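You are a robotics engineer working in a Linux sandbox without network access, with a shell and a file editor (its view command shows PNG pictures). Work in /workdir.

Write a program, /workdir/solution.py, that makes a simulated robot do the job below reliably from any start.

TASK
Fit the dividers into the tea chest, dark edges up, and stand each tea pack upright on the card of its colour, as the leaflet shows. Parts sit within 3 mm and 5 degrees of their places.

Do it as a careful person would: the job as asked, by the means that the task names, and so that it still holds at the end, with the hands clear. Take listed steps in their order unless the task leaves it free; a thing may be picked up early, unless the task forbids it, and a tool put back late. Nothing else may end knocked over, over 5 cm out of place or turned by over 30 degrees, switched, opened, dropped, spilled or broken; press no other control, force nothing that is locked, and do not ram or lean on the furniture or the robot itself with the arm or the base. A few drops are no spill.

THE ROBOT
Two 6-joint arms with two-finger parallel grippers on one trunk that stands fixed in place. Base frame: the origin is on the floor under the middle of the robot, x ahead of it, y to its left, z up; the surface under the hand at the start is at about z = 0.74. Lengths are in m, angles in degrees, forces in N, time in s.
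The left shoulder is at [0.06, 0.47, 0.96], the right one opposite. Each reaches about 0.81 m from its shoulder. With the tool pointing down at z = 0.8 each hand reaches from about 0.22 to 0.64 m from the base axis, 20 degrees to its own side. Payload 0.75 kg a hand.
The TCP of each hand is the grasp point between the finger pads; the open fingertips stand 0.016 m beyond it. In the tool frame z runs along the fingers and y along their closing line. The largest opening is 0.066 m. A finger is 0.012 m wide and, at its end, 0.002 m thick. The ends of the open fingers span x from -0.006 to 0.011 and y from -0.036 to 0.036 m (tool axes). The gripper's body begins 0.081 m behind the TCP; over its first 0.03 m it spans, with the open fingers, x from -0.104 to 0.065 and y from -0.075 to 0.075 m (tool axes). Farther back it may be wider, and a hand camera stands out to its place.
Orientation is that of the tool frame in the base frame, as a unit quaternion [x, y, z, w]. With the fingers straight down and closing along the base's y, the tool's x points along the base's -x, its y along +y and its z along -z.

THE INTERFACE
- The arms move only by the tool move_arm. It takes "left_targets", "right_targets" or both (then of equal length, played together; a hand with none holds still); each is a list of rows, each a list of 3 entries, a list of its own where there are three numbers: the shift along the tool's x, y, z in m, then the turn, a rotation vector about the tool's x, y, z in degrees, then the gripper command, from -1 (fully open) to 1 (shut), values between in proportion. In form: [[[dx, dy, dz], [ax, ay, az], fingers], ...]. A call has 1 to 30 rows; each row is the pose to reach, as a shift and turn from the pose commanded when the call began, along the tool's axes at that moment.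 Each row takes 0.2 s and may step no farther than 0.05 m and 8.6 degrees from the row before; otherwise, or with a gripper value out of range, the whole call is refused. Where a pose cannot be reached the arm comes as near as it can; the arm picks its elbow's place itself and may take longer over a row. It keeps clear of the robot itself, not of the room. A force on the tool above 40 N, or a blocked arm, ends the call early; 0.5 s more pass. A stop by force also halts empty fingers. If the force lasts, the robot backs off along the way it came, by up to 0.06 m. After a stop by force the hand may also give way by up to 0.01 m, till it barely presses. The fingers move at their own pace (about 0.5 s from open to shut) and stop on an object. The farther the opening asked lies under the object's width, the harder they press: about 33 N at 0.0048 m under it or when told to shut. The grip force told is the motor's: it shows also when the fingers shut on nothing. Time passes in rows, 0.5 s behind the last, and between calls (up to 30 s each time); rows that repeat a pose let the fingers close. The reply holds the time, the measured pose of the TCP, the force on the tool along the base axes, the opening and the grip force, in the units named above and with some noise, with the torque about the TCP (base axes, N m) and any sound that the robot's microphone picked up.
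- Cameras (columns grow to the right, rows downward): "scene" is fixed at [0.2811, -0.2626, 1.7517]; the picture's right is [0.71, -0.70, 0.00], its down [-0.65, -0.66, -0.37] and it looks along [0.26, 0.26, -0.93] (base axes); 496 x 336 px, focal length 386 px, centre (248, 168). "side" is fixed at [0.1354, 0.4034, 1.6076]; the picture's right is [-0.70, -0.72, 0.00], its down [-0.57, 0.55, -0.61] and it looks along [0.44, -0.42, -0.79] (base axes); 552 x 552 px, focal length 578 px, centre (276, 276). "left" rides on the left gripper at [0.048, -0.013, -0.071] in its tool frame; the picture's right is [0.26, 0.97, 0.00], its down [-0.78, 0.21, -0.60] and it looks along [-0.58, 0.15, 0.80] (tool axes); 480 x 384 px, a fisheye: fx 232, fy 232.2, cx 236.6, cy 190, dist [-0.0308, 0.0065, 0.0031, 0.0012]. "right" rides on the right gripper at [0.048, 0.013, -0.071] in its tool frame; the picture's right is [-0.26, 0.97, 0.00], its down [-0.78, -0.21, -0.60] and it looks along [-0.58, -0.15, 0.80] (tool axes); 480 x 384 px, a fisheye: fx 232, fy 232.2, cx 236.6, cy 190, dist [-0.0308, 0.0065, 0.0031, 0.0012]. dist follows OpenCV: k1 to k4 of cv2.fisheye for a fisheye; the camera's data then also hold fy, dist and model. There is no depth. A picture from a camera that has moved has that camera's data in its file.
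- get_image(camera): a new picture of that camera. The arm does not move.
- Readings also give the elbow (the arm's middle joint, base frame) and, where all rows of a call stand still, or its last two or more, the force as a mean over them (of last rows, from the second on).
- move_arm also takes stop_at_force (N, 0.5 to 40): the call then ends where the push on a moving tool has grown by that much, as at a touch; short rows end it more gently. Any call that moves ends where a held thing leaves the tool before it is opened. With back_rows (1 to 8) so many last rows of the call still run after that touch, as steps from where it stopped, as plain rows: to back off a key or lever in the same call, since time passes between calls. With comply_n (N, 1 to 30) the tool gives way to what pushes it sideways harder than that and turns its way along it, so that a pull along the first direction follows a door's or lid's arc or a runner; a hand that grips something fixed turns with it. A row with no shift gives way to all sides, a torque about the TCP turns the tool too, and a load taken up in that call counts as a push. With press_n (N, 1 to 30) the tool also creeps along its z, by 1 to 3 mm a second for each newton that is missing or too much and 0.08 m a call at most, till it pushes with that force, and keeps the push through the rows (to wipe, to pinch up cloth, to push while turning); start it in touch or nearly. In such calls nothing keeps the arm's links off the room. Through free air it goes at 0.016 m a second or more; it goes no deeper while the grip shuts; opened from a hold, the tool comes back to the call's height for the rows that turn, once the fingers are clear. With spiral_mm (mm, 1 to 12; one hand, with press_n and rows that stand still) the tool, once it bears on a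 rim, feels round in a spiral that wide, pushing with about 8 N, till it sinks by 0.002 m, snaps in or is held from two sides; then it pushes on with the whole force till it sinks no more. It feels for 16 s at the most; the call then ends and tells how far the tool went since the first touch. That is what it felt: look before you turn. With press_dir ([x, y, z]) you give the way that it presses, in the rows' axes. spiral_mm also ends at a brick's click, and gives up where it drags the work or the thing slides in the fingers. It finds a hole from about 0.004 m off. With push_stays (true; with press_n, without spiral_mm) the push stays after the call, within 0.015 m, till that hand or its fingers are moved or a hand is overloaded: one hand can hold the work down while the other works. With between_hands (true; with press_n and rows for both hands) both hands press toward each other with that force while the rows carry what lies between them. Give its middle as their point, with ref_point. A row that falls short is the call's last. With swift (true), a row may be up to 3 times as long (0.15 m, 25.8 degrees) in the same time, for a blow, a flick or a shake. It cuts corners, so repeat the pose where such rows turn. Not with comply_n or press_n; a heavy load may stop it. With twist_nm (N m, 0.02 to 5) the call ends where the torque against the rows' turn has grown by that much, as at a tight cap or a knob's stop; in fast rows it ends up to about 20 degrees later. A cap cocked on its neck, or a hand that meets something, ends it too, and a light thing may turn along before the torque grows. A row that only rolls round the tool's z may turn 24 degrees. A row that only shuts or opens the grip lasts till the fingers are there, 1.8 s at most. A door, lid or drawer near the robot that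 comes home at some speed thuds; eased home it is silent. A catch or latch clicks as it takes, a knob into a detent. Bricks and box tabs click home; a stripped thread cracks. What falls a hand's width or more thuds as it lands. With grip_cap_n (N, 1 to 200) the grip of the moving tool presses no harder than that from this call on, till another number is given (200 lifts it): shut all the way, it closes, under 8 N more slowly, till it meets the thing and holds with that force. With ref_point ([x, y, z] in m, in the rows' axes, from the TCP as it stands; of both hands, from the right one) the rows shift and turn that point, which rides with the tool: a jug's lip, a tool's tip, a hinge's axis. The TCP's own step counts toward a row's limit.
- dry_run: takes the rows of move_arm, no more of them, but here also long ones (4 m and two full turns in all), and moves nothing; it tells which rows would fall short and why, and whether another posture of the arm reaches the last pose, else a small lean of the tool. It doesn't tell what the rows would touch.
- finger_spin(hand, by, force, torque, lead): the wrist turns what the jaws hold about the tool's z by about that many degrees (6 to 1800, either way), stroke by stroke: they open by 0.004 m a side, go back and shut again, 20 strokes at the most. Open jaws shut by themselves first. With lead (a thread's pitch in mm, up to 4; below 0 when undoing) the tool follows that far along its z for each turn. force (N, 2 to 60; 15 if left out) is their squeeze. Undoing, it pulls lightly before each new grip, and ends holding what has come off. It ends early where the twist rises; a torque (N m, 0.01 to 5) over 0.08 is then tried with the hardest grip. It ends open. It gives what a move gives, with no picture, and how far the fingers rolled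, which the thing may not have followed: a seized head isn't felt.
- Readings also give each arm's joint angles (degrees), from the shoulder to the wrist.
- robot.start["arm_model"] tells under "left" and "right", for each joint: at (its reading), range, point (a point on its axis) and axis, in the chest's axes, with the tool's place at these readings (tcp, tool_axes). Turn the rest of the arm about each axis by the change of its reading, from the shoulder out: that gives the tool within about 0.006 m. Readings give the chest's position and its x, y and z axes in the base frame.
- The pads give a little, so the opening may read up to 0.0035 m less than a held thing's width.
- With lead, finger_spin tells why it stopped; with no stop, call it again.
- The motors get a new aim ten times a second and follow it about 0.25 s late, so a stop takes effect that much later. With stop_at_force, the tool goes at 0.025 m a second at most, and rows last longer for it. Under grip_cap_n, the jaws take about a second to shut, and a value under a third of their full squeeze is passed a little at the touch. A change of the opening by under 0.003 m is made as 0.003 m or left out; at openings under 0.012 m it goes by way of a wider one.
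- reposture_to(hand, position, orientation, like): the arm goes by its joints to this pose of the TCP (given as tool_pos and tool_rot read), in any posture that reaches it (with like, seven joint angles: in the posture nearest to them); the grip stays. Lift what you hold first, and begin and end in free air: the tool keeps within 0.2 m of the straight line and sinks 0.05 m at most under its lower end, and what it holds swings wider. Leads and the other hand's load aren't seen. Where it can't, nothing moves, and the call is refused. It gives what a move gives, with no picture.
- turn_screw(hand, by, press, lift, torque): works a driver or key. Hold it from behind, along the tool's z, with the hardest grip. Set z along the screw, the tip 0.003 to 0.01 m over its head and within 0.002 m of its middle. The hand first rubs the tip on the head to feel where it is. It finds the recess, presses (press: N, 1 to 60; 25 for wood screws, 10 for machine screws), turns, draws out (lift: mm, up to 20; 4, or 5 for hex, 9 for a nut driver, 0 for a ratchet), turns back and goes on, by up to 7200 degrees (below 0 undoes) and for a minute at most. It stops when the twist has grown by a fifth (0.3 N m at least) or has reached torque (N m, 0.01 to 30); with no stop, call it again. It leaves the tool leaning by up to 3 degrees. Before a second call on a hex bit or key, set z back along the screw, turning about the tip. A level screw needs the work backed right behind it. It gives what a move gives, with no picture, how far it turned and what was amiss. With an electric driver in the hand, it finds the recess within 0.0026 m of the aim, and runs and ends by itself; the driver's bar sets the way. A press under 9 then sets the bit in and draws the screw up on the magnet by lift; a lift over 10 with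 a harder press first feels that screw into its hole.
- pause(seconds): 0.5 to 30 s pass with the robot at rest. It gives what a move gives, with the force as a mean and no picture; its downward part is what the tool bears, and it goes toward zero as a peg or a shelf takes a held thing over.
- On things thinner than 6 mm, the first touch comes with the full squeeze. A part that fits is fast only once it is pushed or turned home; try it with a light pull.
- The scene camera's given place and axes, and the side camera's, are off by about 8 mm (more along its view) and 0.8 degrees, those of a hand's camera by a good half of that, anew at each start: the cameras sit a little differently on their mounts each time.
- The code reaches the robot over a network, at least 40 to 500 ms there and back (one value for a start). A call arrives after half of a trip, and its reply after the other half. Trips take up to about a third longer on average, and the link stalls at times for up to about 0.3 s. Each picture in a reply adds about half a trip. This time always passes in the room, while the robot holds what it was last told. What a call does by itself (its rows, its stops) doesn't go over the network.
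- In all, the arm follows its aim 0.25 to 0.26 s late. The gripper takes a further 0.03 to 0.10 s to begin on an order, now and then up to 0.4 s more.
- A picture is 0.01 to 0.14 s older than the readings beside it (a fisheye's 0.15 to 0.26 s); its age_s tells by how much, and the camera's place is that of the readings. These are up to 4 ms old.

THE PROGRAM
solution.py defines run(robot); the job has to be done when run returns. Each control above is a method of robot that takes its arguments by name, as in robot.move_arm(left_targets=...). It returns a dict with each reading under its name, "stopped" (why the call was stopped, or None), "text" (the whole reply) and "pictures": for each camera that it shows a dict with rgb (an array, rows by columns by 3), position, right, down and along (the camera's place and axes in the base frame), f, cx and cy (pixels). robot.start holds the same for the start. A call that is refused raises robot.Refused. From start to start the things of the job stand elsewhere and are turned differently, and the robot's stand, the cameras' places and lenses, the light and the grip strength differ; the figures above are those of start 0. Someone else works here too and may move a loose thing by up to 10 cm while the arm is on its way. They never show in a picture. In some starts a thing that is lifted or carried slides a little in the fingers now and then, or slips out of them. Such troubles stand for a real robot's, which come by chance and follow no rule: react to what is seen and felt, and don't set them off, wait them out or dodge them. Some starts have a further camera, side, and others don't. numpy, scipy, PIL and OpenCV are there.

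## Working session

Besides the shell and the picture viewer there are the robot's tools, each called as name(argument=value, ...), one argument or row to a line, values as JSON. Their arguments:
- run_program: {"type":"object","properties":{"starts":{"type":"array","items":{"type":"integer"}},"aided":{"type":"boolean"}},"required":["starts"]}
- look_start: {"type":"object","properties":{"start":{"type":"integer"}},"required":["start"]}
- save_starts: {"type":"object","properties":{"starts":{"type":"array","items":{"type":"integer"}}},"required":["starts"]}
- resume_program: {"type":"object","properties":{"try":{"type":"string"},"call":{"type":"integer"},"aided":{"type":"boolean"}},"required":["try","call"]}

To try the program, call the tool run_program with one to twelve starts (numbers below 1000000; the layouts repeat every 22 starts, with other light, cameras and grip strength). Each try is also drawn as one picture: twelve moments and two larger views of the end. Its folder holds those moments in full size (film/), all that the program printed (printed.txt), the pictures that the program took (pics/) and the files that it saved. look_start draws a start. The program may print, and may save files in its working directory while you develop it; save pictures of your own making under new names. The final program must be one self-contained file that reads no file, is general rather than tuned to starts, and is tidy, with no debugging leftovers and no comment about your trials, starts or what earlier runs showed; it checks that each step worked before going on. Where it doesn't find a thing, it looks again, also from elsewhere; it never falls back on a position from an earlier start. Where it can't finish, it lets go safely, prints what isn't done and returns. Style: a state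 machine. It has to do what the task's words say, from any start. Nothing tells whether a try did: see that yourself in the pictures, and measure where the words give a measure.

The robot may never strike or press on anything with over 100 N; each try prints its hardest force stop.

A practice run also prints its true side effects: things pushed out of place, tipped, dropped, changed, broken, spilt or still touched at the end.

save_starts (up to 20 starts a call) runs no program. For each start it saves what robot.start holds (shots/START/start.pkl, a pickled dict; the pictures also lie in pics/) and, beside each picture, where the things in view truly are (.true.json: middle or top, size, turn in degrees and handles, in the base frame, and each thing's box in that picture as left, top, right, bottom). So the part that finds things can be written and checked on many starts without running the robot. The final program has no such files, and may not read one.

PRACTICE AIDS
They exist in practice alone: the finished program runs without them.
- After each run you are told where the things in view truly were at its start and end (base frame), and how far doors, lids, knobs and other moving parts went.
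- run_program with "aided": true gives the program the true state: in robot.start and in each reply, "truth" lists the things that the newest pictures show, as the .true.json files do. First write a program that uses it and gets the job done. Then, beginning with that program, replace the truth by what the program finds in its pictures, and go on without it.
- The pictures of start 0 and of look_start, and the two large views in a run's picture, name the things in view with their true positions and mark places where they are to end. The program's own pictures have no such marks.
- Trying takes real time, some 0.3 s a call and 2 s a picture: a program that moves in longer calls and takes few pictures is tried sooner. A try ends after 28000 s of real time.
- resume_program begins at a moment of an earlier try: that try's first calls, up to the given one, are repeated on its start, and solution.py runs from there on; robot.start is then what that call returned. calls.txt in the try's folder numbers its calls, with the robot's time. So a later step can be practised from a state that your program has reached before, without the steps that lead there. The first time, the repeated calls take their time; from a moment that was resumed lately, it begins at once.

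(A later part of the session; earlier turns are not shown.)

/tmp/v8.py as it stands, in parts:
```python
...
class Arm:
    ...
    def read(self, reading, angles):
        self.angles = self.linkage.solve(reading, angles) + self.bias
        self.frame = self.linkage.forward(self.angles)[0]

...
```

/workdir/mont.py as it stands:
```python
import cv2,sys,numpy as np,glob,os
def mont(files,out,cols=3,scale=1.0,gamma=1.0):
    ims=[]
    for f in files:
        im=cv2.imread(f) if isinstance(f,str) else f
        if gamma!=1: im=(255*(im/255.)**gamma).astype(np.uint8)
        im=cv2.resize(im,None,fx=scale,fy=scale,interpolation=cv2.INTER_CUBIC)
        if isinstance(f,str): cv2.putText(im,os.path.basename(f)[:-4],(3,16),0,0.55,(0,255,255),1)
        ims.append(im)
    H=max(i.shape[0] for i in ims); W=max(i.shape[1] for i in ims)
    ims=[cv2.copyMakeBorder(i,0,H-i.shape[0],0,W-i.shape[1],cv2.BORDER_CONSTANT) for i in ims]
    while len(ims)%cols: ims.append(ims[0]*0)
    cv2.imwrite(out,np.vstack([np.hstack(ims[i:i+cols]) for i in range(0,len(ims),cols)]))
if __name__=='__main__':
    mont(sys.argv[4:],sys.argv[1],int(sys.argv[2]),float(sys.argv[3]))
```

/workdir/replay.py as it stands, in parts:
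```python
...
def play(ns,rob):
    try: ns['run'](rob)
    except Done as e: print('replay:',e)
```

run_program(
  starts=[146,144,137,115,5,8,51,34],
  aided=true,
)

```text
start 146: the program ran to its end; ended at 482 s after 176 calls; force stops 0; side effects: none; picture: runs/055_start146/film.png
truly, at the start (base frame, m): long divider middle [0.607, 0.258, 0.773], turned -81.0 degrees; short divider middle [0.429, 0.23, 0.773], turned -81.0 degrees; short divider middle [0.489, 0.239, 0.773], turned -81.0 degrees; short divider middle [0.548, 0.249, 0.773], turned -81.0 degrees; black tea pack middle [0.645, -0.454, 0.785], turned -80.0 degrees; blue tea pack middle [0.52, -0.307, 0.785], turned -84.0 degrees; green tea pack middle [0.734, -0.357, 0.785], turned -84.0 degrees; yellow tea pack middle [0.545, -0.469, 0.785], turned -81.0 degrees; red tea pack middle [0.621, -0.292, 0.785], turned -83.0 degrees; orange tea pack middle [0.722, -0.276, 0.785], turned -82.0 degrees; purple tea pack middle [0.532, -0.388, 0.785], turned -79.0 degrees; white tea pack middle [0.639, -0.388, 0.785], turned 93.0 degrees; cocoa drink box middle [0.367, -0.919, 0.757], turned 11.0 degrees; divider holder middle [0.518, 0.244, 0.753], turned -81.0 degrees; divider tray middle [0.538, 0.247, 0.746], turned -81.0 degrees; tea chest middle [0.544, -0.088, 0.77], turned -81.0 degrees
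truly, at the end (base frame, m): long divider middle [0.251, 0.181, 0.763], turned -88.0 degrees; short divider middle [0.429, 0.23, 0.773], turned -81.0 degrees; short divider middle [0.489, 0.239, 0.773], turned -81.0 degrees; short divider middle [0.548, 0.249, 0.773], turned -81.0 degrees; black tea pack middle [0.645, -0.454, 0.785], turned -80.0 degrees; blue tea pack middle [0.52, -0.307, 0.785], turned -84.0 degrees; green tea pack middle [0.734, -0.357, 0.785], turned -84.0 degrees; yellow tea pack middle [0.545, -0.469, 0.785], turned -81.0 degrees; red tea pack middle [0.621, -0.292, 0.785], turned -83.0 degrees; orange tea pack middle [0.722, -0.276, 0.785], turned -82.0 degrees; purple tea pack middle [0.532, -0.388, 0.785], turned -79.0 degrees; white tea pack middle [0.639, -0.388, 0.785], turned 93.0 degrees; breakfast tray middle [0.374, 0.665, 0.749], turned -81.0 degrees; cocoa drink box middle [0.367, -0.919, 0.757], turned 11.0 degrees
1
X long  6 out [0.776, 0.844] [28. 43.] lean 7
X long  5 out [0.775, 0.844] [27. 35.] lean 4
fit_part: the long divider does not go home
fit_part: the left arm does not reach [ 0.32 -0.02  0.87]
put_part_down: the long divider was put down for a new hold
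pick_part: the long divider is not where it was
seek_part: the long divider was not found
seek_part: the long divider was not found
seek_part: the long divider was not found
pick_part: the long divider is not where it was
pick_part: the left arm does not reach [ 0.4  -0.    0.79]
pick_part: the long divider is not where it was
left: ['long divider', 'middle divider', 'right divider', 'left divider']

start 144: the program ran to its end; ended at 470 s after 270 calls; force stops 0; side effects: none; picture: runs/055_start144/film.png
truly, at the start (base frame, m): long divider middle [0.628, 0.263, 0.773], turned -93.0 degrees; short divider middle [0.448, 0.273, 0.773], turned -93.0 degrees; short divider middle [0.508, 0.27, 0.773], turned -93.0 degrees; short divider middle [0.568, 0.267, 0.773], turned -93.0 degrees; black tea pack middle [0.523, -0.404, 0.785], turned -92.0 degrees; blue tea pack middle [0.429, -0.235, 0.785], turned -96.0 degrees; green tea pack middle [0.629, -0.327, 0.785], turned -96.0 degrees; yellow tea pack middle [0.421, -0.399, 0.785], turned -93.0 degrees; red tea pack middle [0.531, -0.24, 0.785], turned -95.0 degrees; orange tea pack middle [0.633, -0.246, 0.785], turned -94.0 degrees; purple tea pack middle [0.425, -0.317, 0.785], turned -91.0 degrees; white tea pack middle [0.551, -0.334, 0.785], turned -167.0 degrees; tea chest middle [0.497, -0.025, 0.77], turned -93.0 degrees; divider holder middle [0.538, 0.268, 0.753], turned -93.0 degrees; divider tray middle [0.558, 0.267, 0.746], turned -93.0 degrees; tea tray middle [0.527, -0.322, 0.746], turned -93.0 degrees
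truly, at the end (base frame, m): long divider middle [0.335, -0.02, 0.774], turned -90.0 degrees; short divider middle [0.335, 0.028, 0.774], turned 0.0 degrees; short divider middle [0.336, -0.068, 0.774], turned 0.0 degrees; short divider middle [0.335, -0.02, 0.774], turned 0.0 degrees; black tea pack middle [0.523, -0.404, 0.785], turned -92.0 degrees; blue tea pack middle [0.429, -0.235, 0.785], turned -96.0 degrees; green tea pack middle [0.629, -0.327, 0.785], turned -96.0 degrees; yellow tea pack middle [0.421, -0.399, 0.785], turned -93.0 degrees; red tea pack middle [0.531, -0.24, 0.785], turned -95.0 degrees; orange tea pack middle [0.633, -0.246, 0.785], turned -94.0 degrees; purple tea pack middle [0.425, -0.317, 0.785], turned -91.0 degrees; white tea pack middle [0.551, -0.334, 0.785], turned -167.0 degrees; cocoa drink box middle [0.156, -0.803, 0.757], turned -1.0 degrees; raisin box middle [0.281, -0.81, 0.75], turned -5.0 degrees; breakfast tray middle [0.483, 0.747, 0.749], turned -93.0 degrees
-1
X long  1 out [0.776, 0.844] [28. 43.] lean 6
X long  0 IN [0.777, 0.833] [25. 39.] lean 3
X long  -1 IN [0.78, 0.829] [30. 31.] lean 2
X middl 0 IN [0.777, 0.826] [30. 31.] lean 12
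X right 6 out [0.779, 0.844] [30. 46.] lean 9
X right 5 out [0.779, 0.844] [28. 50.] lean 1
X right 4 out [0.779, 0.844] [29. 49.] lean -6
fit_part: the right divider does not enter its second slot
fit_part: the left arm does not reach [ 0.31 -0.07  0.82]
put_part_down: the right divider was put down for a new hold
X right 3 out [0.784, 0.844] [35. 46.] lean 10
X right 2 out [0.781, 0.844] [32. 47.] lean 5
X right 1 out [0.779, 0.844] [30. 47.] lean -1
fit_part: the right divider does not enter its second slot
X right 0 IN [0.781, 0.827] [31. 32.] lean -2
X left  0 IN [0.778, 0.825] [29. 30.] lean 9
left: []

start 137: the program ran to its end; ended at 364 s after 177 calls; force stops 0; side effects: none; picture: runs/055_start137/film.png
truly, at the start (base frame, m): long divider middle [0.648, 0.236, 0.773], turned -96.0 degrees; short divider middle [0.469, 0.255, 0.773], turned -96.0 degrees; short divider middle [0.529, 0.248, 0.773], turned -96.0 degrees; short divider middle [0.588, 0.242, 0.773], turned -96.0 degrees; black tea pack middle [0.507, -0.425, 0.785], turned -95.0 degrees; blue tea pack middle [0.423, -0.251, 0.785], turned -99.0 degrees; green tea pack middle [0.617, -0.354, 0.785], turned -99.0 degrees; yellow tea pack middle [0.406, -0.414, 0.785], turned -96.0 degrees; red tea pack middle [0.524, -0.262, 0.785], turned -98.0 degrees; orange tea pack middle [0.626, -0.273, 0.785], turned -97.0 degrees; purple tea pack middle [0.414, -0.333, 0.785], turned -94.0 degrees; white tea pack middle [0.516, -0.344, 0.785], turned -93.0 degrees; tea tray middle [0.516, -0.344, 0.746], turned -96.0 degrees; tea chest middle [0.502, -0.045, 0.77], turned -96.0 degrees
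truly, at the end (base frame, m): long divider middle [0.256, 0.189, 0.763], turned -88.0 degrees; short divider middle [0.412, 0.276, 0.773], turned -96.0 degrees; short divider middle [0.472, 0.269, 0.773], turned -96.0 degrees; short divider middle [0.532, 0.262, 0.773], turned -96.0 degrees; black tea pack middle [0.507, -0.425, 0.785], turned -95.0 degrees; blue tea pack middle [0.423, -0.251, 0.785], turned -99.0 degrees; green tea pack middle [0.617, -0.354, 0.785], turned -99.0 degrees; yellow tea pack middle [0.406, -0.414, 0.785], turned -96.0 degrees; red tea pack middle [0.524, -0.262, 0.785], turned -98.0 degrees; orange tea pack middle [0.626, -0.273, 0.785], turned -97.0 degrees; purple tea pack middle [0.414, -0.333, 0.785], turned -94.0 degrees; white tea pack middle [0.516, -0.344, 0.785], turned -93.0 degrees; raisin box middle [0.244, -0.817, 0.75], turned -8.0 degrees; cocoa drink box middle [0.12, -0.804, 0.757], turned -4.0 degrees; cheese pack middle [0.358, -0.83, 0.75], turned -5.0 degrees; breakfast tray middle [0.53, 0.726, 0.749], turned -96.0 degrees
-1
X long  6 out [0.774, 0.844] [26. 41.] lean 6
X long  5 out [0.774, 0.844] [25. 35.] lean 3
fit_part: the long divider does not go home
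fit_part: the left arm does not reach [ 0.33 -0.01  0.86]
put_part_down: the long divider was put down for a new hold
X long  4 out [0.774, 0.844] [25. 40.] lean 8
X long  3 out [0.776, 0.844] [28. 42.] lean 4
X long  2 out [0.774, 0.844] [25. 32.] lean 1
fit_part: the left arm does not reach [ 0.33 -0.01  0.81]
fit_part: the left arm does not reach [0.33 0.   0.82]
left: ['long divider', 'middle divider', 'right divider', 'left divider']

start 115: the program ran to its end; ended at 353 s after 167 calls; force stops 0; side effects: none; picture: runs/055_start115/film.png
truly, at the start (base frame, m): long divider middle [0.648, 0.236, 0.773], turned -96.0 degrees; short divider middle [0.469, 0.255, 0.773], turned -96.0 degrees; short divider middle [0.529, 0.248, 0.773], turned -96.0 degrees; short divider middle [0.588, 0.242, 0.773], turned -96.0 degrees; black tea pack middle [0.507, -0.425, 0.785], turned -95.0 degrees; blue tea pack middle [0.423, -0.251, 0.785], turned -99.0 degrees; green tea pack middle [0.617, -0.354, 0.785], turned -99.0 degrees; yellow tea pack middle [0.406, -0.414, 0.785], turned -96.0 degrees; red tea pack middle [0.525, -0.262, 0.785], turned -98.0 degrees; orange tea pack middle [0.626, -0.273, 0.785], turned -97.0 degrees; purple tea pack middle [0.414, -0.333, 0.785], turned -94.0 degrees; white tea pack middle [0.516, -0.343, 0.785], turned -93.0 degrees; tea chest middle [0.502, -0.045, 0.77], turned -96.0 degrees; divider holder middle [0.559, 0.245, 0.753], turned -96.0 degrees; divider tray middle [0.578, 0.243, 0.746], turned -96.0 degrees
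truly, at the end (base frame, m): long divider middle [0.258, 0.191, 0.763], turned -87.0 degrees; short divider middle [0.411, 0.277, 0.773], turned -97.0 degrees; short divider middle [0.471, 0.27, 0.773], turned -97.0 degrees; short divider middle [0.53, 0.263, 0.773], turned -97.0 degrees; black tea pack middle [0.507, -0.425, 0.785], turned -95.0 degrees; blue tea pack middle [0.423, -0.251, 0.785], turned -99.0 degrees; green tea pack middle [0.617, -0.354, 0.785], turned -99.0 degrees; yellow tea pack middle [0.406, -0.414, 0.785], turned -96.0 degrees; red tea pack middle [0.525, -0.262, 0.785], turned -98.0 degrees; orange tea pack middle [0.626, -0.273, 0.785], turned -97.0 degrees; purple tea pack middle [0.414, -0.333, 0.785], turned -94.0 degrees; white tea pack middle [0.516, -0.343, 0.785], turned -93.0 degrees; raisin box middle [0.244, -0.817, 0.75], turned -8.0 degrees; cocoa drink box middle [0.12, -0.804, 0.757], turned -4.0 degrees; cheese pack middle [0.358, -0.829, 0.75], turned -5.0 degrees; breakfast tray middle [0.529, 0.726, 0.749], turned -96.0 degrees
-1
X long  6 out [0.777, 0.844] [33. 37.] lean 10
fit_part: the long divider does not go home
fit_part: the left arm does not reach [ 0.34 -0.01  0.86]
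put_part_down: the long divider was put down for a new hold
X long  5 out [0.775, 0.844] [24. 48.] lean 3
X long  4 out [0.775, 0.844] [22. 49.] lean -5
X long  3 out [0.778, 0.844] [27. 48.] lean -10
fit_part: the long divider does not enter its second slot
X long  2 out [0.777, 0.844] [25. 48.] lean -17
X long  1 out [0.775, 0.844] [22. 48.] lean -24
fit_part: the left arm does not reach [0.33 0.01 0.83]
left: ['long divider', 'middle divider', 'right divider', 'left divider']

start 5: the program ran to its end; ended at 473 s after 244 calls; force stops 0; side effects: none; picture: runs/055_start5/film.png
truly, at the start (base frame, m): long divider middle [0.648, 0.236, 0.773], turned -96.0 degrees; short divider middle [0.469, 0.255, 0.773], turned -96.0 degrees; short divider middle [0.529, 0.248, 0.773], turned -96.0 degrees; short divider middle [0.588, 0.242, 0.773], turned -96.0 degrees; black tea pack middle [0.507, -0.425, 0.785], turned -95.0 degrees; blue tea pack middle [0.423, -0.251, 0.785], turned -99.0 degrees; green tea pack middle [0.617, -0.354, 0.785], turned -99.0 degrees; yellow tea pack middle [0.406, -0.414, 0.785], turned -96.0 degrees; red tea pack middle [0.525, -0.262, 0.785], turned -98.0 degrees; orange tea pack middle [0.626, -0.273, 0.785], turned -97.0 degrees; purple tea pack middle [0.414, -0.333, 0.785], turned -94.0 degrees; white tea pack middle [0.516, -0.343, 0.785], turned -93.0 degrees; tea tray middle [0.516, -0.343, 0.746], turned -96.0 degrees; tea chest middle [0.502, -0.045, 0.77], turned -96.0 degrees; divider holder middle [0.559, 0.245, 0.753], turned -96.0 degrees; divider tray middle [0.578, 0.243, 0.746], turned -96.0 degrees
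truly, at the end (base frame, m): long divider middle [0.33, -0.019, 0.774], turned -88.0 degrees; short divider middle [0.328, 0.029, 0.774], turned 2.0 degrees; short divider middle [0.331, -0.067, 0.774], turned 2.0 degrees; short divider middle [0.33, -0.019, 0.774], turned 2.0 degrees; black tea pack middle [0.507, -0.425, 0.785], turned -95.0 degrees; blue tea pack middle [0.423, -0.251, 0.785], turned -99.0 degrees; green tea pack middle [0.617, -0.354, 0.785], turned -99.0 degrees; yellow tea pack middle [0.406, -0.414, 0.785], turned -96.0 degrees; red tea pack middle [0.525, -0.262, 0.785], turned -98.0 degrees; orange tea pack middle [0.626, -0.273, 0.785], turned -97.0 degrees; purple tea pack middle [0.414, -0.333, 0.785], turned -94.0 degrees; white tea pack middle [0.516, -0.343, 0.785], turned -93.0 degrees; raisin box middle [0.244, -0.817, 0.75], turned -8.0 degrees; cocoa drink box middle [0.12, -0.804, 0.757], turned -4.0 degrees; cheese pack middle [0.358, -0.829, 0.75], turned -5.0 degrees; breakfast tray middle [0.529, 0.726, 0.749], turned -96.0 degrees
0
X long  6 out [0.772, 0.847] [23. 48.] lean 4
X long  5 out [0.771, 0.846] [21. 51.] lean -4
X long  4 out [0.773, 0.847] [22. 50.] lean -12
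fit_part: the long divider does not enter its second slot
X long  3 out [0.767, 0.846] [16. 49.] lean -23
fit_part: the left arm does not reach [ 0.33 -0.    0.83]
put_part_down: the long divider was put down for a new hold
X long  2 out [0.773, 0.847] [23. 51.] lean 2
X long  1 out [0.773, 0.847] [22. 50.] lean -6
X long  0 IN [0.779, 0.829] [29. 32.] lean -7
X middl 1 IN [0.78, 0.827] [29. 30.] lean 9
X right 0 IN [0.783, 0.83] [33. 33.] lean 15
X left  0 IN [0.782, 0.828] [31. 31.] lean 9
left: []

start 8: the program ran to its end; ended at 480 s after 236 calls; force stops 0; side effects: none; picture: runs/055_start8/film.png
truly, at the start (base frame, m): long divider middle [0.613, 0.272, 0.773], turned -93.0 degrees; short divider middle [0.433, 0.28, 0.773], turned -93.0 degrees; short divider middle [0.493, 0.278, 0.773], turned -93.0 degrees; short divider middle [0.553, 0.275, 0.773], turned -93.0 degrees; black tea pack middle [0.525, -0.371, 0.785], turned -91.0 degrees; blue tea pack middle [0.428, -0.204, 0.785], turned -95.0 degrees; green tea pack middle [0.63, -0.293, 0.785], turned -95.0 degrees; yellow tea pack middle [0.423, -0.368, 0.785], turned -92.0 degrees; red tea pack middle [0.53, -0.207, 0.785], turned -94.0 degrees; orange tea pack middle [0.632, -0.211, 0.785], turned -93.0 degrees; purple tea pack middle [0.426, -0.286, 0.785], turned -90.0 degrees; white tea pack middle [0.528, -0.289, 0.785], turned -89.0 degrees; tea chest middle [0.493, 0.007, 0.77], turned -92.0 degrees; tea tray middle [0.528, -0.289, 0.746], turned -92.0 degrees; divider holder middle [0.523, 0.276, 0.753], turned -93.0 degrees; divider tray middle [0.543, 0.275, 0.746], turned -93.0 degrees
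truly, at the end (base frame, m): long divider middle [0.333, -0.004, 0.774], turned -84.0 degrees; short divider middle [0.328, 0.043, 0.774], turned 6.0 degrees; short divider middle [0.339, -0.052, 0.774], turned 6.0 degrees; short divider middle [0.333, -0.005, 0.774], turned 6.0 degrees; black tea pack middle [0.525, -0.371, 0.785], turned -91.0 degrees; blue tea pack middle [0.428, -0.204, 0.785], turned -95.0 degrees; green tea pack middle [0.63, -0.293, 0.785], turned -95.0 degrees; yellow tea pack middle [0.423, -0.368, 0.785], turned -92.0 degrees; red tea pack middle [0.53, -0.207, 0.785], turned -94.0 degrees; orange tea pack middle [0.632, -0.211, 0.785], turned -93.0 degrees; purple tea pack middle [0.426, -0.286, 0.785], turned -90.0 degrees; white tea pack middle [0.528, -0.289, 0.785], turned -89.0 degrees; cocoa drink box middle [0.165, -0.777, 0.757], turned 0.0 degrees; raisin box middle [0.29, -0.781, 0.75], turned -4.0 degrees; cheese pack middle [0.405, -0.785, 0.75], turned -1.0 degrees; breakfast tray middle [0.465, 0.779, 0.749], turned -92.0 degrees
-1
X long  6 out [0.775, 0.844] [26. 45.] lean 5
X long  5 out [0.775, 0.844] [27. 44.] lean -0
X long  4 out [0.774, 0.844] [23. 47.] lean -7
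fit_part: the long divider does not enter its second slot
X long  3 out [0.776, 0.844] [25. 47.] lean -13
X long  2 out [0.777, 0.844] [25. 47.] lean -20
X long  1 out [0.775, 0.844] [24. 46.] lean -26
fit_part: the long divider does not enter its second slot
put_part_down: the long divider was put down for a new hold
X long  0 IN [0.781, 0.83] [32. 32.] lean 11
X middl 1 out [0.779, 0.844] [30. 45.] lean 5
X middl 0 IN [0.778, 0.829] [29. 30.] lean 5
X right 0 IN [0.781, 0.829] [32. 31.] lean 11
X left  1 out [0.779, 0.844] [29. 46.] lean 5
X left  0 IN [0.78, 0.831] [31. 32.] lean 4
left: []

start 51: the program ran to its end; ended at 413 s after 214 calls; force stops 0; side effects: none; picture: runs/055_start51/film.png
truly, at the start (base frame, m): long divider middle [0.696, 0.295, 0.773], turned -100.0 degrees; short divider middle [0.518, 0.327, 0.773], turned -100.0 degrees; short divider middle [0.578, 0.317, 0.773], turned -100.0 degrees; short divider middle [0.637, 0.306, 0.773], turned -100.0 degrees; black tea pack middle [0.507, -0.354, 0.785], turned -99.0 degrees; blue tea pack middle [0.436, -0.174, 0.785], turned -103.0 degrees; green tea pack middle [0.622, -0.291, 0.785], turned -103.0 degrees; yellow tea pack middle [0.407, -0.335, 0.785], turned -100.0 degrees; red tea pack middle [0.536, -0.192, 0.785], turned -102.0 degrees; orange tea pack middle [0.637, -0.21, 0.785], turned -101.0 degrees; purple tea pack middle [0.422, -0.255, 0.785], turned -98.0 degrees; white tea pack middle [0.496, -0.276, 0.785], turned 18.0 degrees; tea tray middle [0.522, -0.273, 0.746], turned -100.0 degrees; tea chest middle [0.53, 0.025, 0.77], turned -100.0 degrees; divider holder middle [0.607, 0.311, 0.753], turned -100.0 degrees; divider tray middle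 [0.627, 0.308, 0.746], turned -100.0 degrees
truly, at the end (base frame, m): long divider middle [0.323, 0.009, 0.774], turned -85.0 degrees; short divider middle [0.319, 0.056, 0.774], turned 5.0 degrees; short divider middle [0.328, -0.04, 0.774], turned 5.0 degrees; short divider middle [0.324, 0.008, 0.774], turned 5.0 degrees; black tea pack middle [0.507, -0.354, 0.785], turned -99.0 degrees; blue tea pack middle [0.436, -0.174, 0.785], turned -103.0 degrees; green tea pack middle [0.622, -0.291, 0.785], turned -103.0 degrees; yellow tea pack middle [0.407, -0.335, 0.785], turned -100.0 degrees; red tea pack middle [0.536, -0.192, 0.785], turned -102.0 degrees; orange tea pack middle [0.637, -0.21, 0.785], turned -101.0 degrees; purple tea pack middle [0.422, -0.255, 0.785], turned -98.0 degrees; white tea pack middle [0.496, -0.276, 0.785], turned 18.0 degrees; raisin box middle [0.217, -0.726, 0.75], turned -12.0 degrees; cocoa drink box middle [0.094, -0.704, 0.757], turned -8.0 degrees; cheese pack middle [0.33, -0.746, 0.75], turned -9.0 degrees
0
X long  3 out [0.772, 0.847] [23. 48.] lean 4
X long  2 out [0.771, 0.847] [21. 50.] lean -5
X long  1 out [0.77, 0.846] [20. 50.] lean -13
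fit_part: the long divider does not enter its second slot
X long  0 IN [0.783, 0.831] [32. 33.] lean -14
X middl 1 IN [0.779, 0.829] [30. 30.] lean 9
X right 0 IN [0.78, 0.828] [29. 32.] lean 10
X left  0 IN [0.78, 0.827] [31. 29.] lean 10
left: []

start 34: the program ran to its end; ended at 418 s after 215 calls; force stops 0; side effects: none; picture: runs/055_start34/film.png
truly, at the start (base frame, m): long divider middle [0.628, 0.264, 0.773], turned -93.0 degrees; short divider middle [0.448, 0.273, 0.773], turned -93.0 degrees; short divider middle [0.508, 0.27, 0.773], turned -93.0 degrees; short divider middle [0.568, 0.267, 0.773], turned -93.0 degrees; black tea pack middle [0.523, -0.404, 0.785], turned -92.0 degrees; blue tea pack middle [0.429, -0.235, 0.785], turned -96.0 degrees; green tea pack middle [0.629, -0.327, 0.785], turned -96.0 degrees; yellow tea pack middle [0.421, -0.399, 0.785], turned -93.0 degrees; red tea pack middle [0.531, -0.24, 0.785], turned -95.0 degrees; orange tea pack middle [0.633, -0.245, 0.785], turned -94.0 degrees; purple tea pack middle [0.425, -0.317, 0.785], turned -91.0 degrees; white tea pack middle [0.551, -0.334, 0.785], turned -167.0 degrees; tea chest middle [0.497, -0.025, 0.77], turned -93.0 degrees; tea tray middle [0.527, -0.322, 0.746], turned -93.0 degrees
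truly, at the end (base frame, m): long divider middle [0.33, -0.016, 0.774], turned -88.0 degrees; short divider middle [0.328, 0.033, 0.774], turned 2.0 degrees; short divider middle [0.332, -0.064, 0.774], turned 2.0 degrees; short divider middle [0.331, -0.016, 0.774], turned 2.0 degrees; black tea pack middle [0.523, -0.404, 0.785], turned -92.0 degrees; blue tea pack middle [0.429, -0.235, 0.785], turned -96.0 degrees; green tea pack middle [0.629, -0.327, 0.785], turned -96.0 degrees; yellow tea pack middle [0.421, -0.399, 0.785], turned -93.0 degrees; red tea pack middle [0.531, -0.24, 0.785], turned -95.0 degrees; orange tea pack middle [0.633, -0.245, 0.785], turned -94.0 degrees; purple tea pack middle [0.425, -0.317, 0.785], turned -91.0 degrees; white tea pack middle [0.551, -0.334, 0.785], turned -167.0 degrees; cocoa drink box middle [0.156, -0.803, 0.757], turned -1.0 degrees; raisin box middle [0.281, -0.81, 0.75], turned -5.0 degrees; breakfast tray middle [0.483, 0.747, 0.749], turned -93.0 degrees
1
X long  6 out [0.775, 0.844] [26. 45.] lean 5
X long  5 out [0.778, 0.844] [29. 45.] lean 1
X long  4 out [0.776, 0.844] [26. 47.] lean -5
fit_part: the long divider does not enter its second slot
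X long  3 out [0.776, 0.844] [25. 47.] lean -10
X long  2 out [0.776, 0.844] [26. 47.] lean -16
X long  1 IN [0.779, 0.829] [29. 31.] lean -16
X middl 1 out [0.779, 0.844] [31. 44.] lean 5
X middl 0 IN [0.778, 0.833] [30. 33.] lean 4
X right 0 IN [0.778, 0.825] [28. 28.] lean 11
X left  0 IN [0.782, 0.829] [31. 32.] lean 10
left: []
```

```bash
cd /workdir && python3 trace.py 055_start146 && grep -n "STATE\|PRINT\|SOUGHT" runs/055_start146/trace.txt | sed -n 8,60p; awk '/STATE put_part_down/{f=1} f' runs/055_start146/trace.txt | head -60 | cut -c1-170
```

```text
/workdir/runs/055_start146/trace.txt
108:  63 STATE fit_part long divider t=116
```

```bash
cd /workdir && tail -12 runs/055_start146/trace.txt | cut -c1-200; cat replay.py
```

```text
    r=f(*a,**k)
  File "/workdir/runs/055_start146/solution.py", line 1930, in _far
    try: _ef(self)
         ~~~^^^^^^
  File "/workdir/runs/055_start146/solution.py", line 1513, in enter_far_slot
    self.look()
    ~~~~~~~~~^^
  File "/workdir/runs/055_start146/solution.py", line 1926, in look
    t=min([t for t in REC.log[-1][2]['truth'] if t['name'].endswith(' divider')],key=lambda t:np.linalg.norm(np.array(t['centre'])-(d.frame@d.middle)[:3,3]))
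                      ^^^
NameError: name 'REC' is not defined

"""Re-run a try's own program on its recorded replies, with hooks."""
import lib, glob, re
from lib import np
class Done(BaseException): pass
class Replay:
    class Refused(Exception): pass
    def __init__(s,run):
        s.log=lib.loadlog(run); s.start=s.log[0][2]; s.i=0; s.truth={}; s.time=0
    def __getattr__(s,name):
        def call(**kw):
            s.i+=1
            if s.i>=len(s.log): raise Done('end')
            n,k,rep=s.log[s.i]
            if n!=name: raise Done(f'diverged at {s.i}')
            if isinstance(rep,str): raise s.Refused(rep)
            s.time=rep.get('time',s.time)
            return rep
        return call
def load(run):
    f=glob.glob(f'/workdir/runs/{run}/solution.py')[0]; ns={'__name__':'sol'}
    exec(compile(open(f).read().split('# ---- development recorder')[0],f,'exec'),ns); return ns,Replay(run)
def play(ns,rob):
    try: ns['run'](rob)
    except Done as e: print('replay:',e)
```

```bash
cd /workdir && cat > /tmp/p.py <<'E'
s=open('replay.py').read()
s=s.replace("def play(ns,rob):\n","def play(ns,rob):\n    class R:\n        log=property(lambda s:rob.log[:rob.i+1])\n    ns['REC']=R()\n")
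open('replay.py','w').write(s)
E
python3 - < /tmp/p.py; python3 trace.py 055_start146 && grep -n "STATE\|PRINT\|SOUGHT" runs/055_start146/trace.txt | sed -n 8,60p; awk '/STATE put_part_down/{f=1} f' runs/055_start146/trace.txt | head -40 | cut -c1-170
```

```text
/workdir/runs/055_start146/trace.txt
108:  63 STATE fit_part long divider t=116
185:  73 PRINT X long  6 out [0.776, 0.844] [28. 43.] lean 7
201:  75 PRINT X long  5 out [0.775, 0.844] [27. 35.] lean 4
264:  85 PRINT fit_part: the long divider does not go home
265:  85 STATE back_off long divider t=178
268:  87 STATE get_bearings long divider t=182
269:  87 STATE fit_part long divider t=182
271:  87 PRINT fit_part: the left arm does not reach [ 0.32 -0.02  0.87]
272:  87 STATE back_off long divider t=182
275:  89 STATE get_bearings long divider t=185
276:  89 STATE put_part_down long divider t=185
282:  94 PRINT put_part_down: the long divider was put down for a new hold
283:  94 STATE back_off long divider t=197
287:  97 STATE get_bearings long divider t=200
288:  97 STATE seek_part long divider t=200
292: 103    SOUGHT [0.71, 0.61, 0.87] None [395. -32. 753.] up [0.08 0.02 1.  ]
293: 103 STATE fit_long_divider long divider t=211
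294: 103 STATE pick_part long divider t=211
314: 110 PRINT pick_part: the long divider is not where it was
315: 110 STATE back_off long divider t=236
319: 113 STATE get_bearings long divider t=243
320: 113 STATE seek_part long divider t=243
324: 119 PRINT seek_part: the long divider was not found
325: 119 STATE back_off long divider t=253
329: 122 STATE get_bearings long divider t=277
330: 122 STATE seek_part long divider t=277
334: 128 PRINT seek_part: the long divider was not found
335: 128 STATE back_off long divider t=286
339: 131 STATE get_bearings long divider t=311
340: 131 STATE seek_part long divider t=311
344: 137 PRINT seek_part: the long divider was not found
345: 137 STATE back_off long divider t=320
349: 140 STATE get_bearings long divider t=349
350: 140 STATE seek_part long divider t=349
354: 146    SOUGHT [0.9, 0.97, 0.97] None [380. -30. 749.] up [ 0.53 -0.04  0.85]
355: 146 STATE fit_long_divider long divider t=358
356: 146 STATE pick_part long divider t=358
371: 148 PRINT pick_part: the long divider is not where it was
372: 148 STATE back_off long divider t=386
376: 151 STATE get_bearings long divider t=390
377: 151 STATE seek_part long divider t=390
381: 157    SOUGHT [0.8, 0.96, 0.97] None [377. -32. 758.] up [0.51 0.01 0.86]
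382: 157 STATE fit_long_divider long divider t=401
383: 157 STATE pick_part long divider t=401
412: 161 PRINT pick_part: the left arm does not reach [ 0.4  -0.    0.79]
413: 161 STATE back_off long divider t=432
417: 164 STATE get_bearings long divider t=437
418: 164 STATE seek_part long divider t=437
422: 170    SOUGHT [0.86, 0.96, 0.95] None [380. -31. 745.] up [ 0.49 -0.05  0.87]
423: 170 STATE fit_long_divider long divider t=447
424: 170 STATE pick_part long divider t=447
439: 172 PRINT pick_part: the long divider is not where it was
440: 172 STATE give_up long divider t=474
  89 STATE put_part_down long divider t=185
  90    move l [247. 200. 828.] err [-0.2 -0.4  1.2] [-0.4  0.1 -0.3] w=6.9 F=[-0.9, 0.2, 0.7]  at [-217.5  -70.6   43.9 -217.5  -71.5   44.3]
  91    move l [247. 200. 793.] err [-0.3 -0.1  1.1] [-0.2  0.   0.1] w=6.9 F=[-0.1, -0.3, 0.1]  at [-218.1  -71.4    9.  -218.1  -71.1    8.8]
  92    FEEL l [247. 200. 778.] err [ 1.1 -1.3  0.2] [-0.4 -0.3  0.5] w=6.9 F=[-0.1, 0.9, -0.1]  at [-216.8  -70.4   -7.2 -216.8  -68.7   -6.6]
  93    grip (18.9,) w=18.9
  94    move l [248. 198. 839.] err [-0.3 -1.   2.6] [-0.5 -0.2 -0.1] w=18.9 F=[-0.8, 0.1, -1.7]
  94 PRINT put_part_down: the long divider was put down for a new hold
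  94 STATE back_off long divider t=197
  95    FEEL l [248. 197. 841.] err [0.  0.1 0. ] [-0.   0.2  0. ] w=18.9 F=[-0.5, -0.1, -0.9]
  96    grip (26.9,) w=27.0
  97    move l [248. 197. 870.] err [-0.8 -0.2  1. ] [-0.5 -0.   0.1] w=27.0 F=[-0.9, -0.4, -1.8]
  97 STATE get_bearings long divider t=200
  97 STATE seek_part long divider t=200
  98    move l [294. 180. 946.] err [-1.1 -0.8 -1.9] [ 0.1 -0.1 -0.4] w=66.0 F=[0.9, 0.4, 0.3]
 100    move l [190. 132. 936.] err [-1.4 -1.3  2. ] [-0.2  0.1 -0.1] w=66.0 F=[0.8, -1.5, 0.0]
 102    move l [240. 280. 936.] err [-1.  -1.2  2.2] [-0.2 -0.7  0.1] w=66.0 F=[0.4, -2.0, 1.4]
 103    SOUGHT [0.71, 0.61, 0.87] None [395. -32. 753.] up [0.08 0.02 1.  ]
 103 STATE fit_long_divider long divider t=211
 103 STATE pick_part long divider t=211
 104    move l [398.  -8. 870.] err [-1.2  1.8  0.4] [ 0.2 -0.1  0.4] w=30.0 F=[-3.3, 3.2, -0.2]
 105       fit long divider q=0.64 n=268 d= [-1.7  2.  -2.7] [2.1  0.48 0.94]
 106    move l [398.  -6. 825.] err [-0.9  1.4 -2.3] [0.2 0.3 0.1] w=30.0 F=[0.2, -0.7, 0.3]
 107       fit long divider q=0.64 n=268 d= [-1.4  0.   0.2] [0.14 0.11 0.02]
 108    move l [398.  -5. 789.] err [-0.7  1.  -1.7] [0.4 0.2 0.4] w=30.0 F=[0.2, -1.2, 0.8]
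 109    move l [398.  -5. 789.] err [-0.6 -0.1 -0.8] [ 0.2  0.  -0.2] w=30.0 F=[0.0, -0.8, -0.9]
 110       fit long divider q=0.37 n=247 d= [0.6 6.6 2.6] [ 0.57 -0.11 -0.  ]
 110       fit long divider q=0.16 n=228 d= [0.6 4.2 0.3] [ 1.57 -0.33  3.26]
 110       fit long divider q=0.10 n=213 d= [ 0.  -1.1  0.8] [ 0.35  0.43 -1.37]
 110       fit long divider q=0.42 n=220 d= [1.6 1.4 0.7] [ 2.78 -2.76  0.54]
 110       fit long divider q=0.26 n=217 d= [ 0.3 -2.4  1.4] [-0.16  1.06 -1.88]
 110       fit long divider q=0.32 n=180 d= [0.9 3.3 3.1] [-1.16 -1.03  2.62]
 110       fit long divider q=0.28 n=247 d= [-0.2  4.  -1.5] [ 3.75 -0.17 -2.18]
 110       fit long divider q=0.19 n=268 d= [-0.6  1.3  1.8] [-1.16  0.3  -0.54]
 110       fit long divider q=0.23 n=255 d= [-3.6  6.9 -2.7] [ 2.25 -0.24  1.13]
 110       fit long divider q=0.27 n=110 d= [-1.   2.7 -2.1] [-1.22 -2.46  5.8 ]
 110       fit long divider q=0.45 n=155 d= [ 2.1 -0.5  2.3] [-4.27  0.07  1.48]
 110       fit long divider q=0.29 n=271 d= [ 0.1  0.2 -0.1] [ 0.08 -1.12  1.63]
 110       fit long divider q=0.16 n=244 d= [-2.4  1.6 -3.4] [0.44 0.43 0.79]
 110 PRINT pick_part: the long divider is not where it was
 110 STATE back_off long divider t=236
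```

```bash
cd /workdir && cat show.py; python3 show.py 055_start146 3 0.55 99 101 103 105 142 146
```

```text
"""show.py RUN cols scale i j k...: montage of annotated (or raw) pictures"""
import sys,os,cv2,pickle
from mont import mont
run=sys.argv[1]; L=None; ims=[]
for a in sys.argv[4:]:
    raw=a.endswith('r'); i=int(a.rstrip('r')); f=f'/tmp/tr/{run}/{i:04d}.jpg'
    if os.path.exists(f) and not raw: ims.append(cv2.imread(f)); continue
    L=L or pickle.load(open(f'/workdir/runs/{run}/log.pkl','rb'))
    im=cv2.resize(cv2.imdecode(list(L[i][2]['pictures'].values())[0]['rgb'],1)[:,:,::-1],None,fx=2,fy=2,interpolation=cv2.INTER_CUBIC); cv2.putText(im,str(i),(5,25),0,0.8,(0,255,255),2); ims.append(im)
mont(ims,'/workdir/v/m.png',int(sys.argv[2]),float(sys.argv[3]))
```

View /workdir/v/m.png

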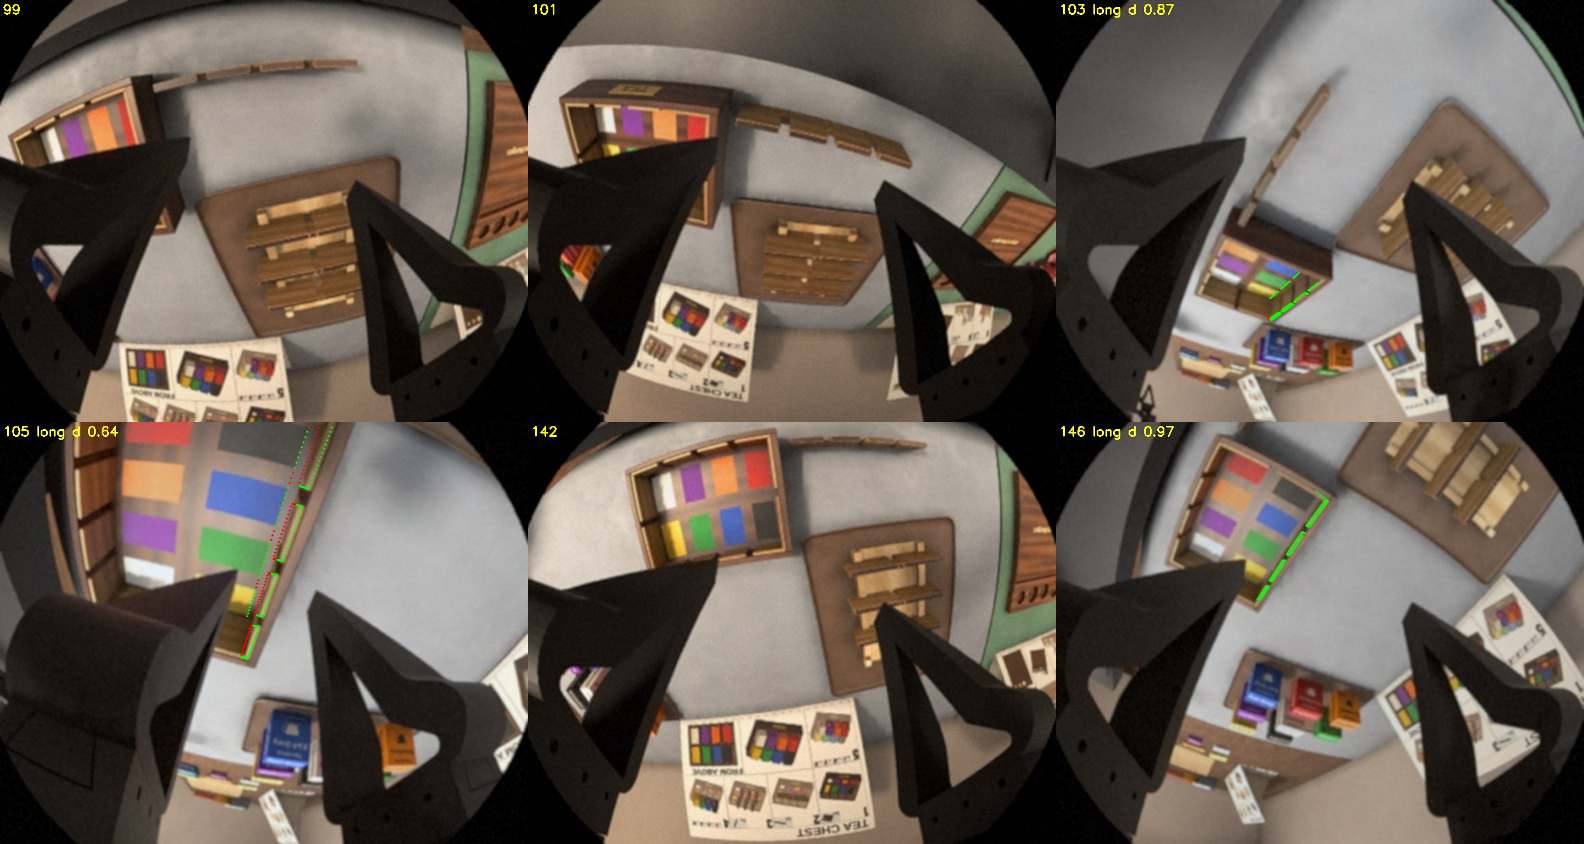

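```bash
cd /workdir && sed -n 120,326p src/20_vision.py
```

```text
        maps.append(weight * np.where(view.sample(view.free, pixels) > 0, seen, 0.4).astype(np.float32))
    best = None, -np.inf
    for angle in headings:
        total = 0.0
        for (*_, points), values in zip(layers, maps):
            kernel = np.zeros((2 * half + 1, 2 * half + 1), np.float32)
            spots = np.round(carry(turn("z", angle), points)[:, :2] / step).astype(int) + half
            np.add.at(kernel, tuple(spots.T), 1.0 / len(spots))
            total = total + cv2.filter2D(values, -1, kernel)[half:-half, half:-half]
        row, column = np.unravel_index(total.argmax(), total.shape)
        if total[row, column] > best[1]:
            best = shift(*cells[row + half, column + half, :2], level) @ turn("z", angle), total[row, column]
    return best


# ---------------------------------------------------------------- fitting outlines

class Shape:
    """Edges to look for, and the boxes that can hide them. Measures are given in mm."""

    def __init__(self):
        self.points, self.along, self.inward = np.zeros((3, 0, 3))
        self.kinds = np.zeros(0, object)
        self.boxes = []

    def line(self, start, end, inward, kind, spacing=4.0):
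        start, end = np.array(start, float), np.array(end, float)
        count = max(2, int(np.linalg.norm(end - start) / spacing + 0.123))
        points = start + (end - start) * ((np.arange(count) + 0.7) / (count + 0.4))[:, None]
        self.points = np.vstack([self.points, points * MM])
        self.along = np.vstack([self.along, np.tile(unit(end - start), (count, 1))])
        self.inward = np.vstack([self.inward, np.tile(unit(np.array(inward, float)), (count, 1))])
        self.kinds = np.append(self.kinds, [kind] * count)

    def rectangle(self, x0, x1, y0, y1, z, kind, sides="xXyY", spacing=4.0):
        lines = {"x": ((x0, y0, z), (x0, y1, z), (x1 - x0, 0, 0)), "X": ((x1, y0, z), (x1, y1, z), (x0 - x1, 0, 0)),
                 "y": ((x0, y0, z), (x1, y0, z), (0, y1 - y0, 0)), "Y": ((x0, y1, z), (x1, y1, z), (0, y0 - y1, 0))}
        for side in sides:
            self.line(*lines[side], kind, spacing)

    def box(self, corner, opposite, eye=None, outline=None, crease=None, spacing=4.0):
        """A solid box; with eye, also its outline and its inner creases as seen from there."""
        low, high = np.minimum(corner, opposite) * 1.0, np.maximum(corner, opposite) * 1.0
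        self.boxes.append((np.eye(4), low * MM, high * MM))
        if eye is None:
            return
        for axis in range(3):
            across = [(axis + 1) % 3, (axis + 2) % 3]
            for signs in np.array([(-1, -1), (-1, 1), (1, -1), (1, 1)]):
                start, end, inward = low.copy(), high.copy(), np.zeros(3)
                start[across] = end[across] = np.where(signs > 0, high[across], low[across])
                inward[across] = -signs
                facing = unit(eye / MM - (start + end) / 2)[across] * signs
                if facing.min() < 0 < facing.max() and outline:
                    self.line(start, end, inward, outline, spacing)
                elif facing.min() > 0.06 and crease:
                    self.line(start, end, inward, crease, spacing)

    def add(self, other, frame, edges=True):
        self.boxes += [(frame @ inner, low, high) for inner, low, high in other.boxes]
        if edges:
            self.points = np.vstack([self.points, carry(frame, other.points)])
            self.along = np.vstack([self.along, other.along @ frame[:3, :3].T])
            self.inward = np.vstack([self.inward, other.inward @ frame[:3, :3].T])
            self.kinds = np.append(self.kinds, other.kinds)
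        return self

    def distance(self, points):
        """Roughly how far each point is from the boxes; inside, it is below zero."""
        least = np.inf
        for frame, low, high in self.boxes:
            local = carry(inverse(frame), points)
            least = np.minimum(least, np.maximum(low - local, local - high).max(-1))
        return least

    def visible(self, eye):
        shown = np.ones(len(self.points), bool)
        for frame, low, high in self.boxes:
            origin = carry(inverse(frame), eye)
            rays = carry(inverse(frame), self.points) - origin + 1e-12
            first, second = (low + 0.1 * MM - origin) / rays, (high - 0.1 * MM - origin) / rays
            enter, leave = np.minimum(first, second).max(1), np.maximum(first, second).min(1)
            shown &= ~((enter < leave) & (enter < 1) & (leave > 0))
        return shown


def plausible(kind, inner, outer):
    """How well the colours on the two sides of a step suit this kind of edge, from 0 to 1."""
    lighter = np.log((inner.max(-1) + 15) / (outer.max(-1) + 15))
    if kind == "light":
        return ramp(lighter, 0.0, 0.12)
    if kind == "dark":
        return ramp(-lighter, 0.0, 0.12)
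    if kind == "finger":
        return ramp(-lighter, 0.1, 0.4) * ramp(inner.max(-1), 130, 90) * ramp(outer.max(-1), 50, 90)
    if kind in ("strip", "strip end"):
        outside = ramp((outer - inner) @ np.array([0.5, 0.5, -0.8]), 2, 10)
        if kind == "strip end":
            outside = np.maximum(outside, likeness(outer, "cool"))
        return outside * (1 - 0.7 * likeness(inner, "wood")) * (1 - likeness(inner, "cool"))
    if kind == "far strip":
        return likeness(inner, "brown") * ramp((inner - outer)[..., 0], 4, 14)
    if kind == "wood":
        return 0.35 + 0.65 * likeness(inner, "wood")
    if kind == "card":
        return np.maximum(ramp(lighter, 0.0, 0.12), likeness(outer, "brown") - 0.7 * likeness(inner, "brown"))
    if kind == "tray":
        return likeness(inner, "brown") * likeness(outer, "table")
    colour, *crease = kind.split()
    if colour == "white":
        inside, outside = (ramp(np.ptp(rgb, axis=-1) / (rgb.max(-1) + 1), 0.42, 0.3) * ramp(rgb.max(-1), 55, 85)
                           for rgb in (inner, outer))
        return inside * (outside if crease else 0.6 + 0.4 * ramp(lighter, 0.0, 0.12))
    inside, outside = (np.maximum(likeness(rgb, colour), 0.7 * likeness(rgb, colour, faded=True))
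                       for rgb in (inner, outer))
    return np.maximum(inside * (outside if crease else 1 - 0.5 * outside), 0.28)


class Steps:
    """The colour steps that lie across a shape's edges in a picture, near where a pose puts them."""

    PITCH = 0.5

    def __init__(self, view, shape, frame, root, least_reach):
        shown = shape.visible(carry(inverse(frame), view.place[:3, 3]))
        shown &= view.sample(view.free, view.pixels(shape.points, frame)[None])[0] > 0
        self.count = int(shown.sum())
        if self.count < 8:
            return
        self.points, self.kinds = shape.points[shown], shape.kinds[shown]
        self.spots = view.pixels(self.points, frame)
        slope = np.stack([view.pixels(self.points + 1e-5 * axis, frame) - self.spots for axis in np.eye(3)], 1) / 1e-5
        tangent = unit(np.einsum("ni,nij->nj", shape.along[shown], slope))
        normal = tangent[:, ::-1] * (-1, 1)
        self.normal = normal * np.sign(np.einsum("ni,nij,nj->n", shape.inward[shown], slope, normal))[:, None]
        push = np.einsum("nij,nj->ni", slope, self.normal)
        self.effect = np.hstack([push, np.cross(self.points, push)]) @ root
        self.spread = np.linalg.norm(self.effect, axis=1)
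        self.reach = int(np.clip(3 * np.percentile(self.spread, 90), 5, 60)) if least_reach is None else least_reach
        offsets = np.arange(-self.reach - 2, self.reach + 2.1, self.PITCH)
        track = self.spots[:, None] + offsets[:, None] * self.normal[:, None]
        colours = sum(view.sample(view.rgb, track + side * tangent[:, None]) for side in (-1, 0, 1)) / 3
        free = view.sample(view.free, track) > 0
        change = np.linalg.norm(colours[:, 4:] - colours[:, :-4] + colours[:, 3:-1] - colours[:, 1:-3], axis=-1)
        before, here, after = change[:, 1:-3], change[:, 2:-2], change[:, 3:-1]
        self.offsets = offsets[4:-4] + self.PITCH * np.clip(
            0.5 * (before - after) / np.minimum(before - 2 * here + after, -1e-6), -0.5, 0.5)
        contrast = here * np.clip(70 / (colours[:, 4:-4].max(-1) + 1), 1, 2)
        self.weights = ramp(contrast, 6, 40) ** 0.5 * ((here > before) & (here >= after) & free[:, 8:] & free[:, :-8])
        for kind in set(self.kinds):
            rows = self.kinds == kind
            sides = colours[rows, 7:-1], colours[rows, 1:-7]
            suits = plausible(kind, *sides)
            if kind == "far strip":  # blur can merge a divider's dark strip with the 1 mm of wood around it
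                sharp = plausible("strip", *sides)
                self.offsets[rows] += (suits >= sharp) * (shape.inward[shown] * push).sum(1)[rows, None] * MM
                suits = np.maximum(suits, sharp)
            self.weights[rows] *= suits

    def best_guess(self):
        """The change of pose, in units of its doubt, that explains the most steps."""
        random = np.random.default_rng(0)
        leaders, scale = np.zeros((1, 6)), 1.2
        for draws in (4000, 2000, 1500, 1000, 1000):
            width = max(0.8, 0.25 * scale * np.median(self.spread)) / self.PITCH
            span = np.arange(-int(2 * width), int(2 * width) + 1)
            table = grey_dilation(self.weights, structure=-(span[None] / (2 * width)) ** 2, mode="constant")
            table[:, [0, -1]] = 0
            guesses = leaders[random.integers(len(leaders), size=draws)] + scale * random.normal(size=(draws, 6))
            guesses = np.vstack([leaders, guesses])
            cells = np.round((guesses @ self.effect.T + self.reach) / self.PITCH).astype(int)
            score = table[np.arange(self.count), np.clip(cells, 0, table.shape[1] - 1)].mean(1)
            leaders = guesses[np.argsort(0.003 * (guesses ** 2).sum(1) - score)[:30]]
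            scale *= 0.45
        return leaders[0]

    def nearest(self, width):
        """For each point the offset of the likeliest step close by, and the trust in it."""
        trust = self.weights / (1 + (self.offsets / width) ** 2) ** 2
        choice = np.arange(self.count), trust.argmax(1)
        return self.offsets[choice], trust[choice]


class Fit:
    """A shape's pose in a picture: frame, its covariance, and the share of the edges that were found."""

    def __init__(self, view, outline, frame, covariance):
        self.frame, self.covariance, self.quality, self.count, self.found = frame, covariance, 0.0, 0, 0
        root = np.linalg.cholesky(covariance + 1e-12 * np.eye(6))
        change = np.zeros(6)
        for share, width in ((1, None), (0.3, None), (1, 3.0), (1, 2.0), (1, 1.5), (1, 1.2), (1, 1.2)):
            if width is None or width > 2:
                shape = outline(carry(inverse(self.frame), view.place[:3, 3]))
            steps = Steps(view, shape, self.frame, share * root, width and 4)
            if steps.count < 8:
                return
            if width is None:
                change = change + share * steps.best_guess()
            else:
                offsets, trust = steps.nearest(width)
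                information = steps.effect.T @ (steps.effect * trust[:, None]) + np.eye(6)
                change = change + np.linalg.solve(information, steps.effect.T @ (offsets * trust) - change)
            self.frame = frame @ from_vector(root @ change)
        self.covariance = root @ np.linalg.inv(information) @ root.T
        self.count, self.found = steps.count, (trust > 0.2).sum()
        self.quality = self.found / np.hypot(self.count, 50)
        self.steps = steps  # DEV
```

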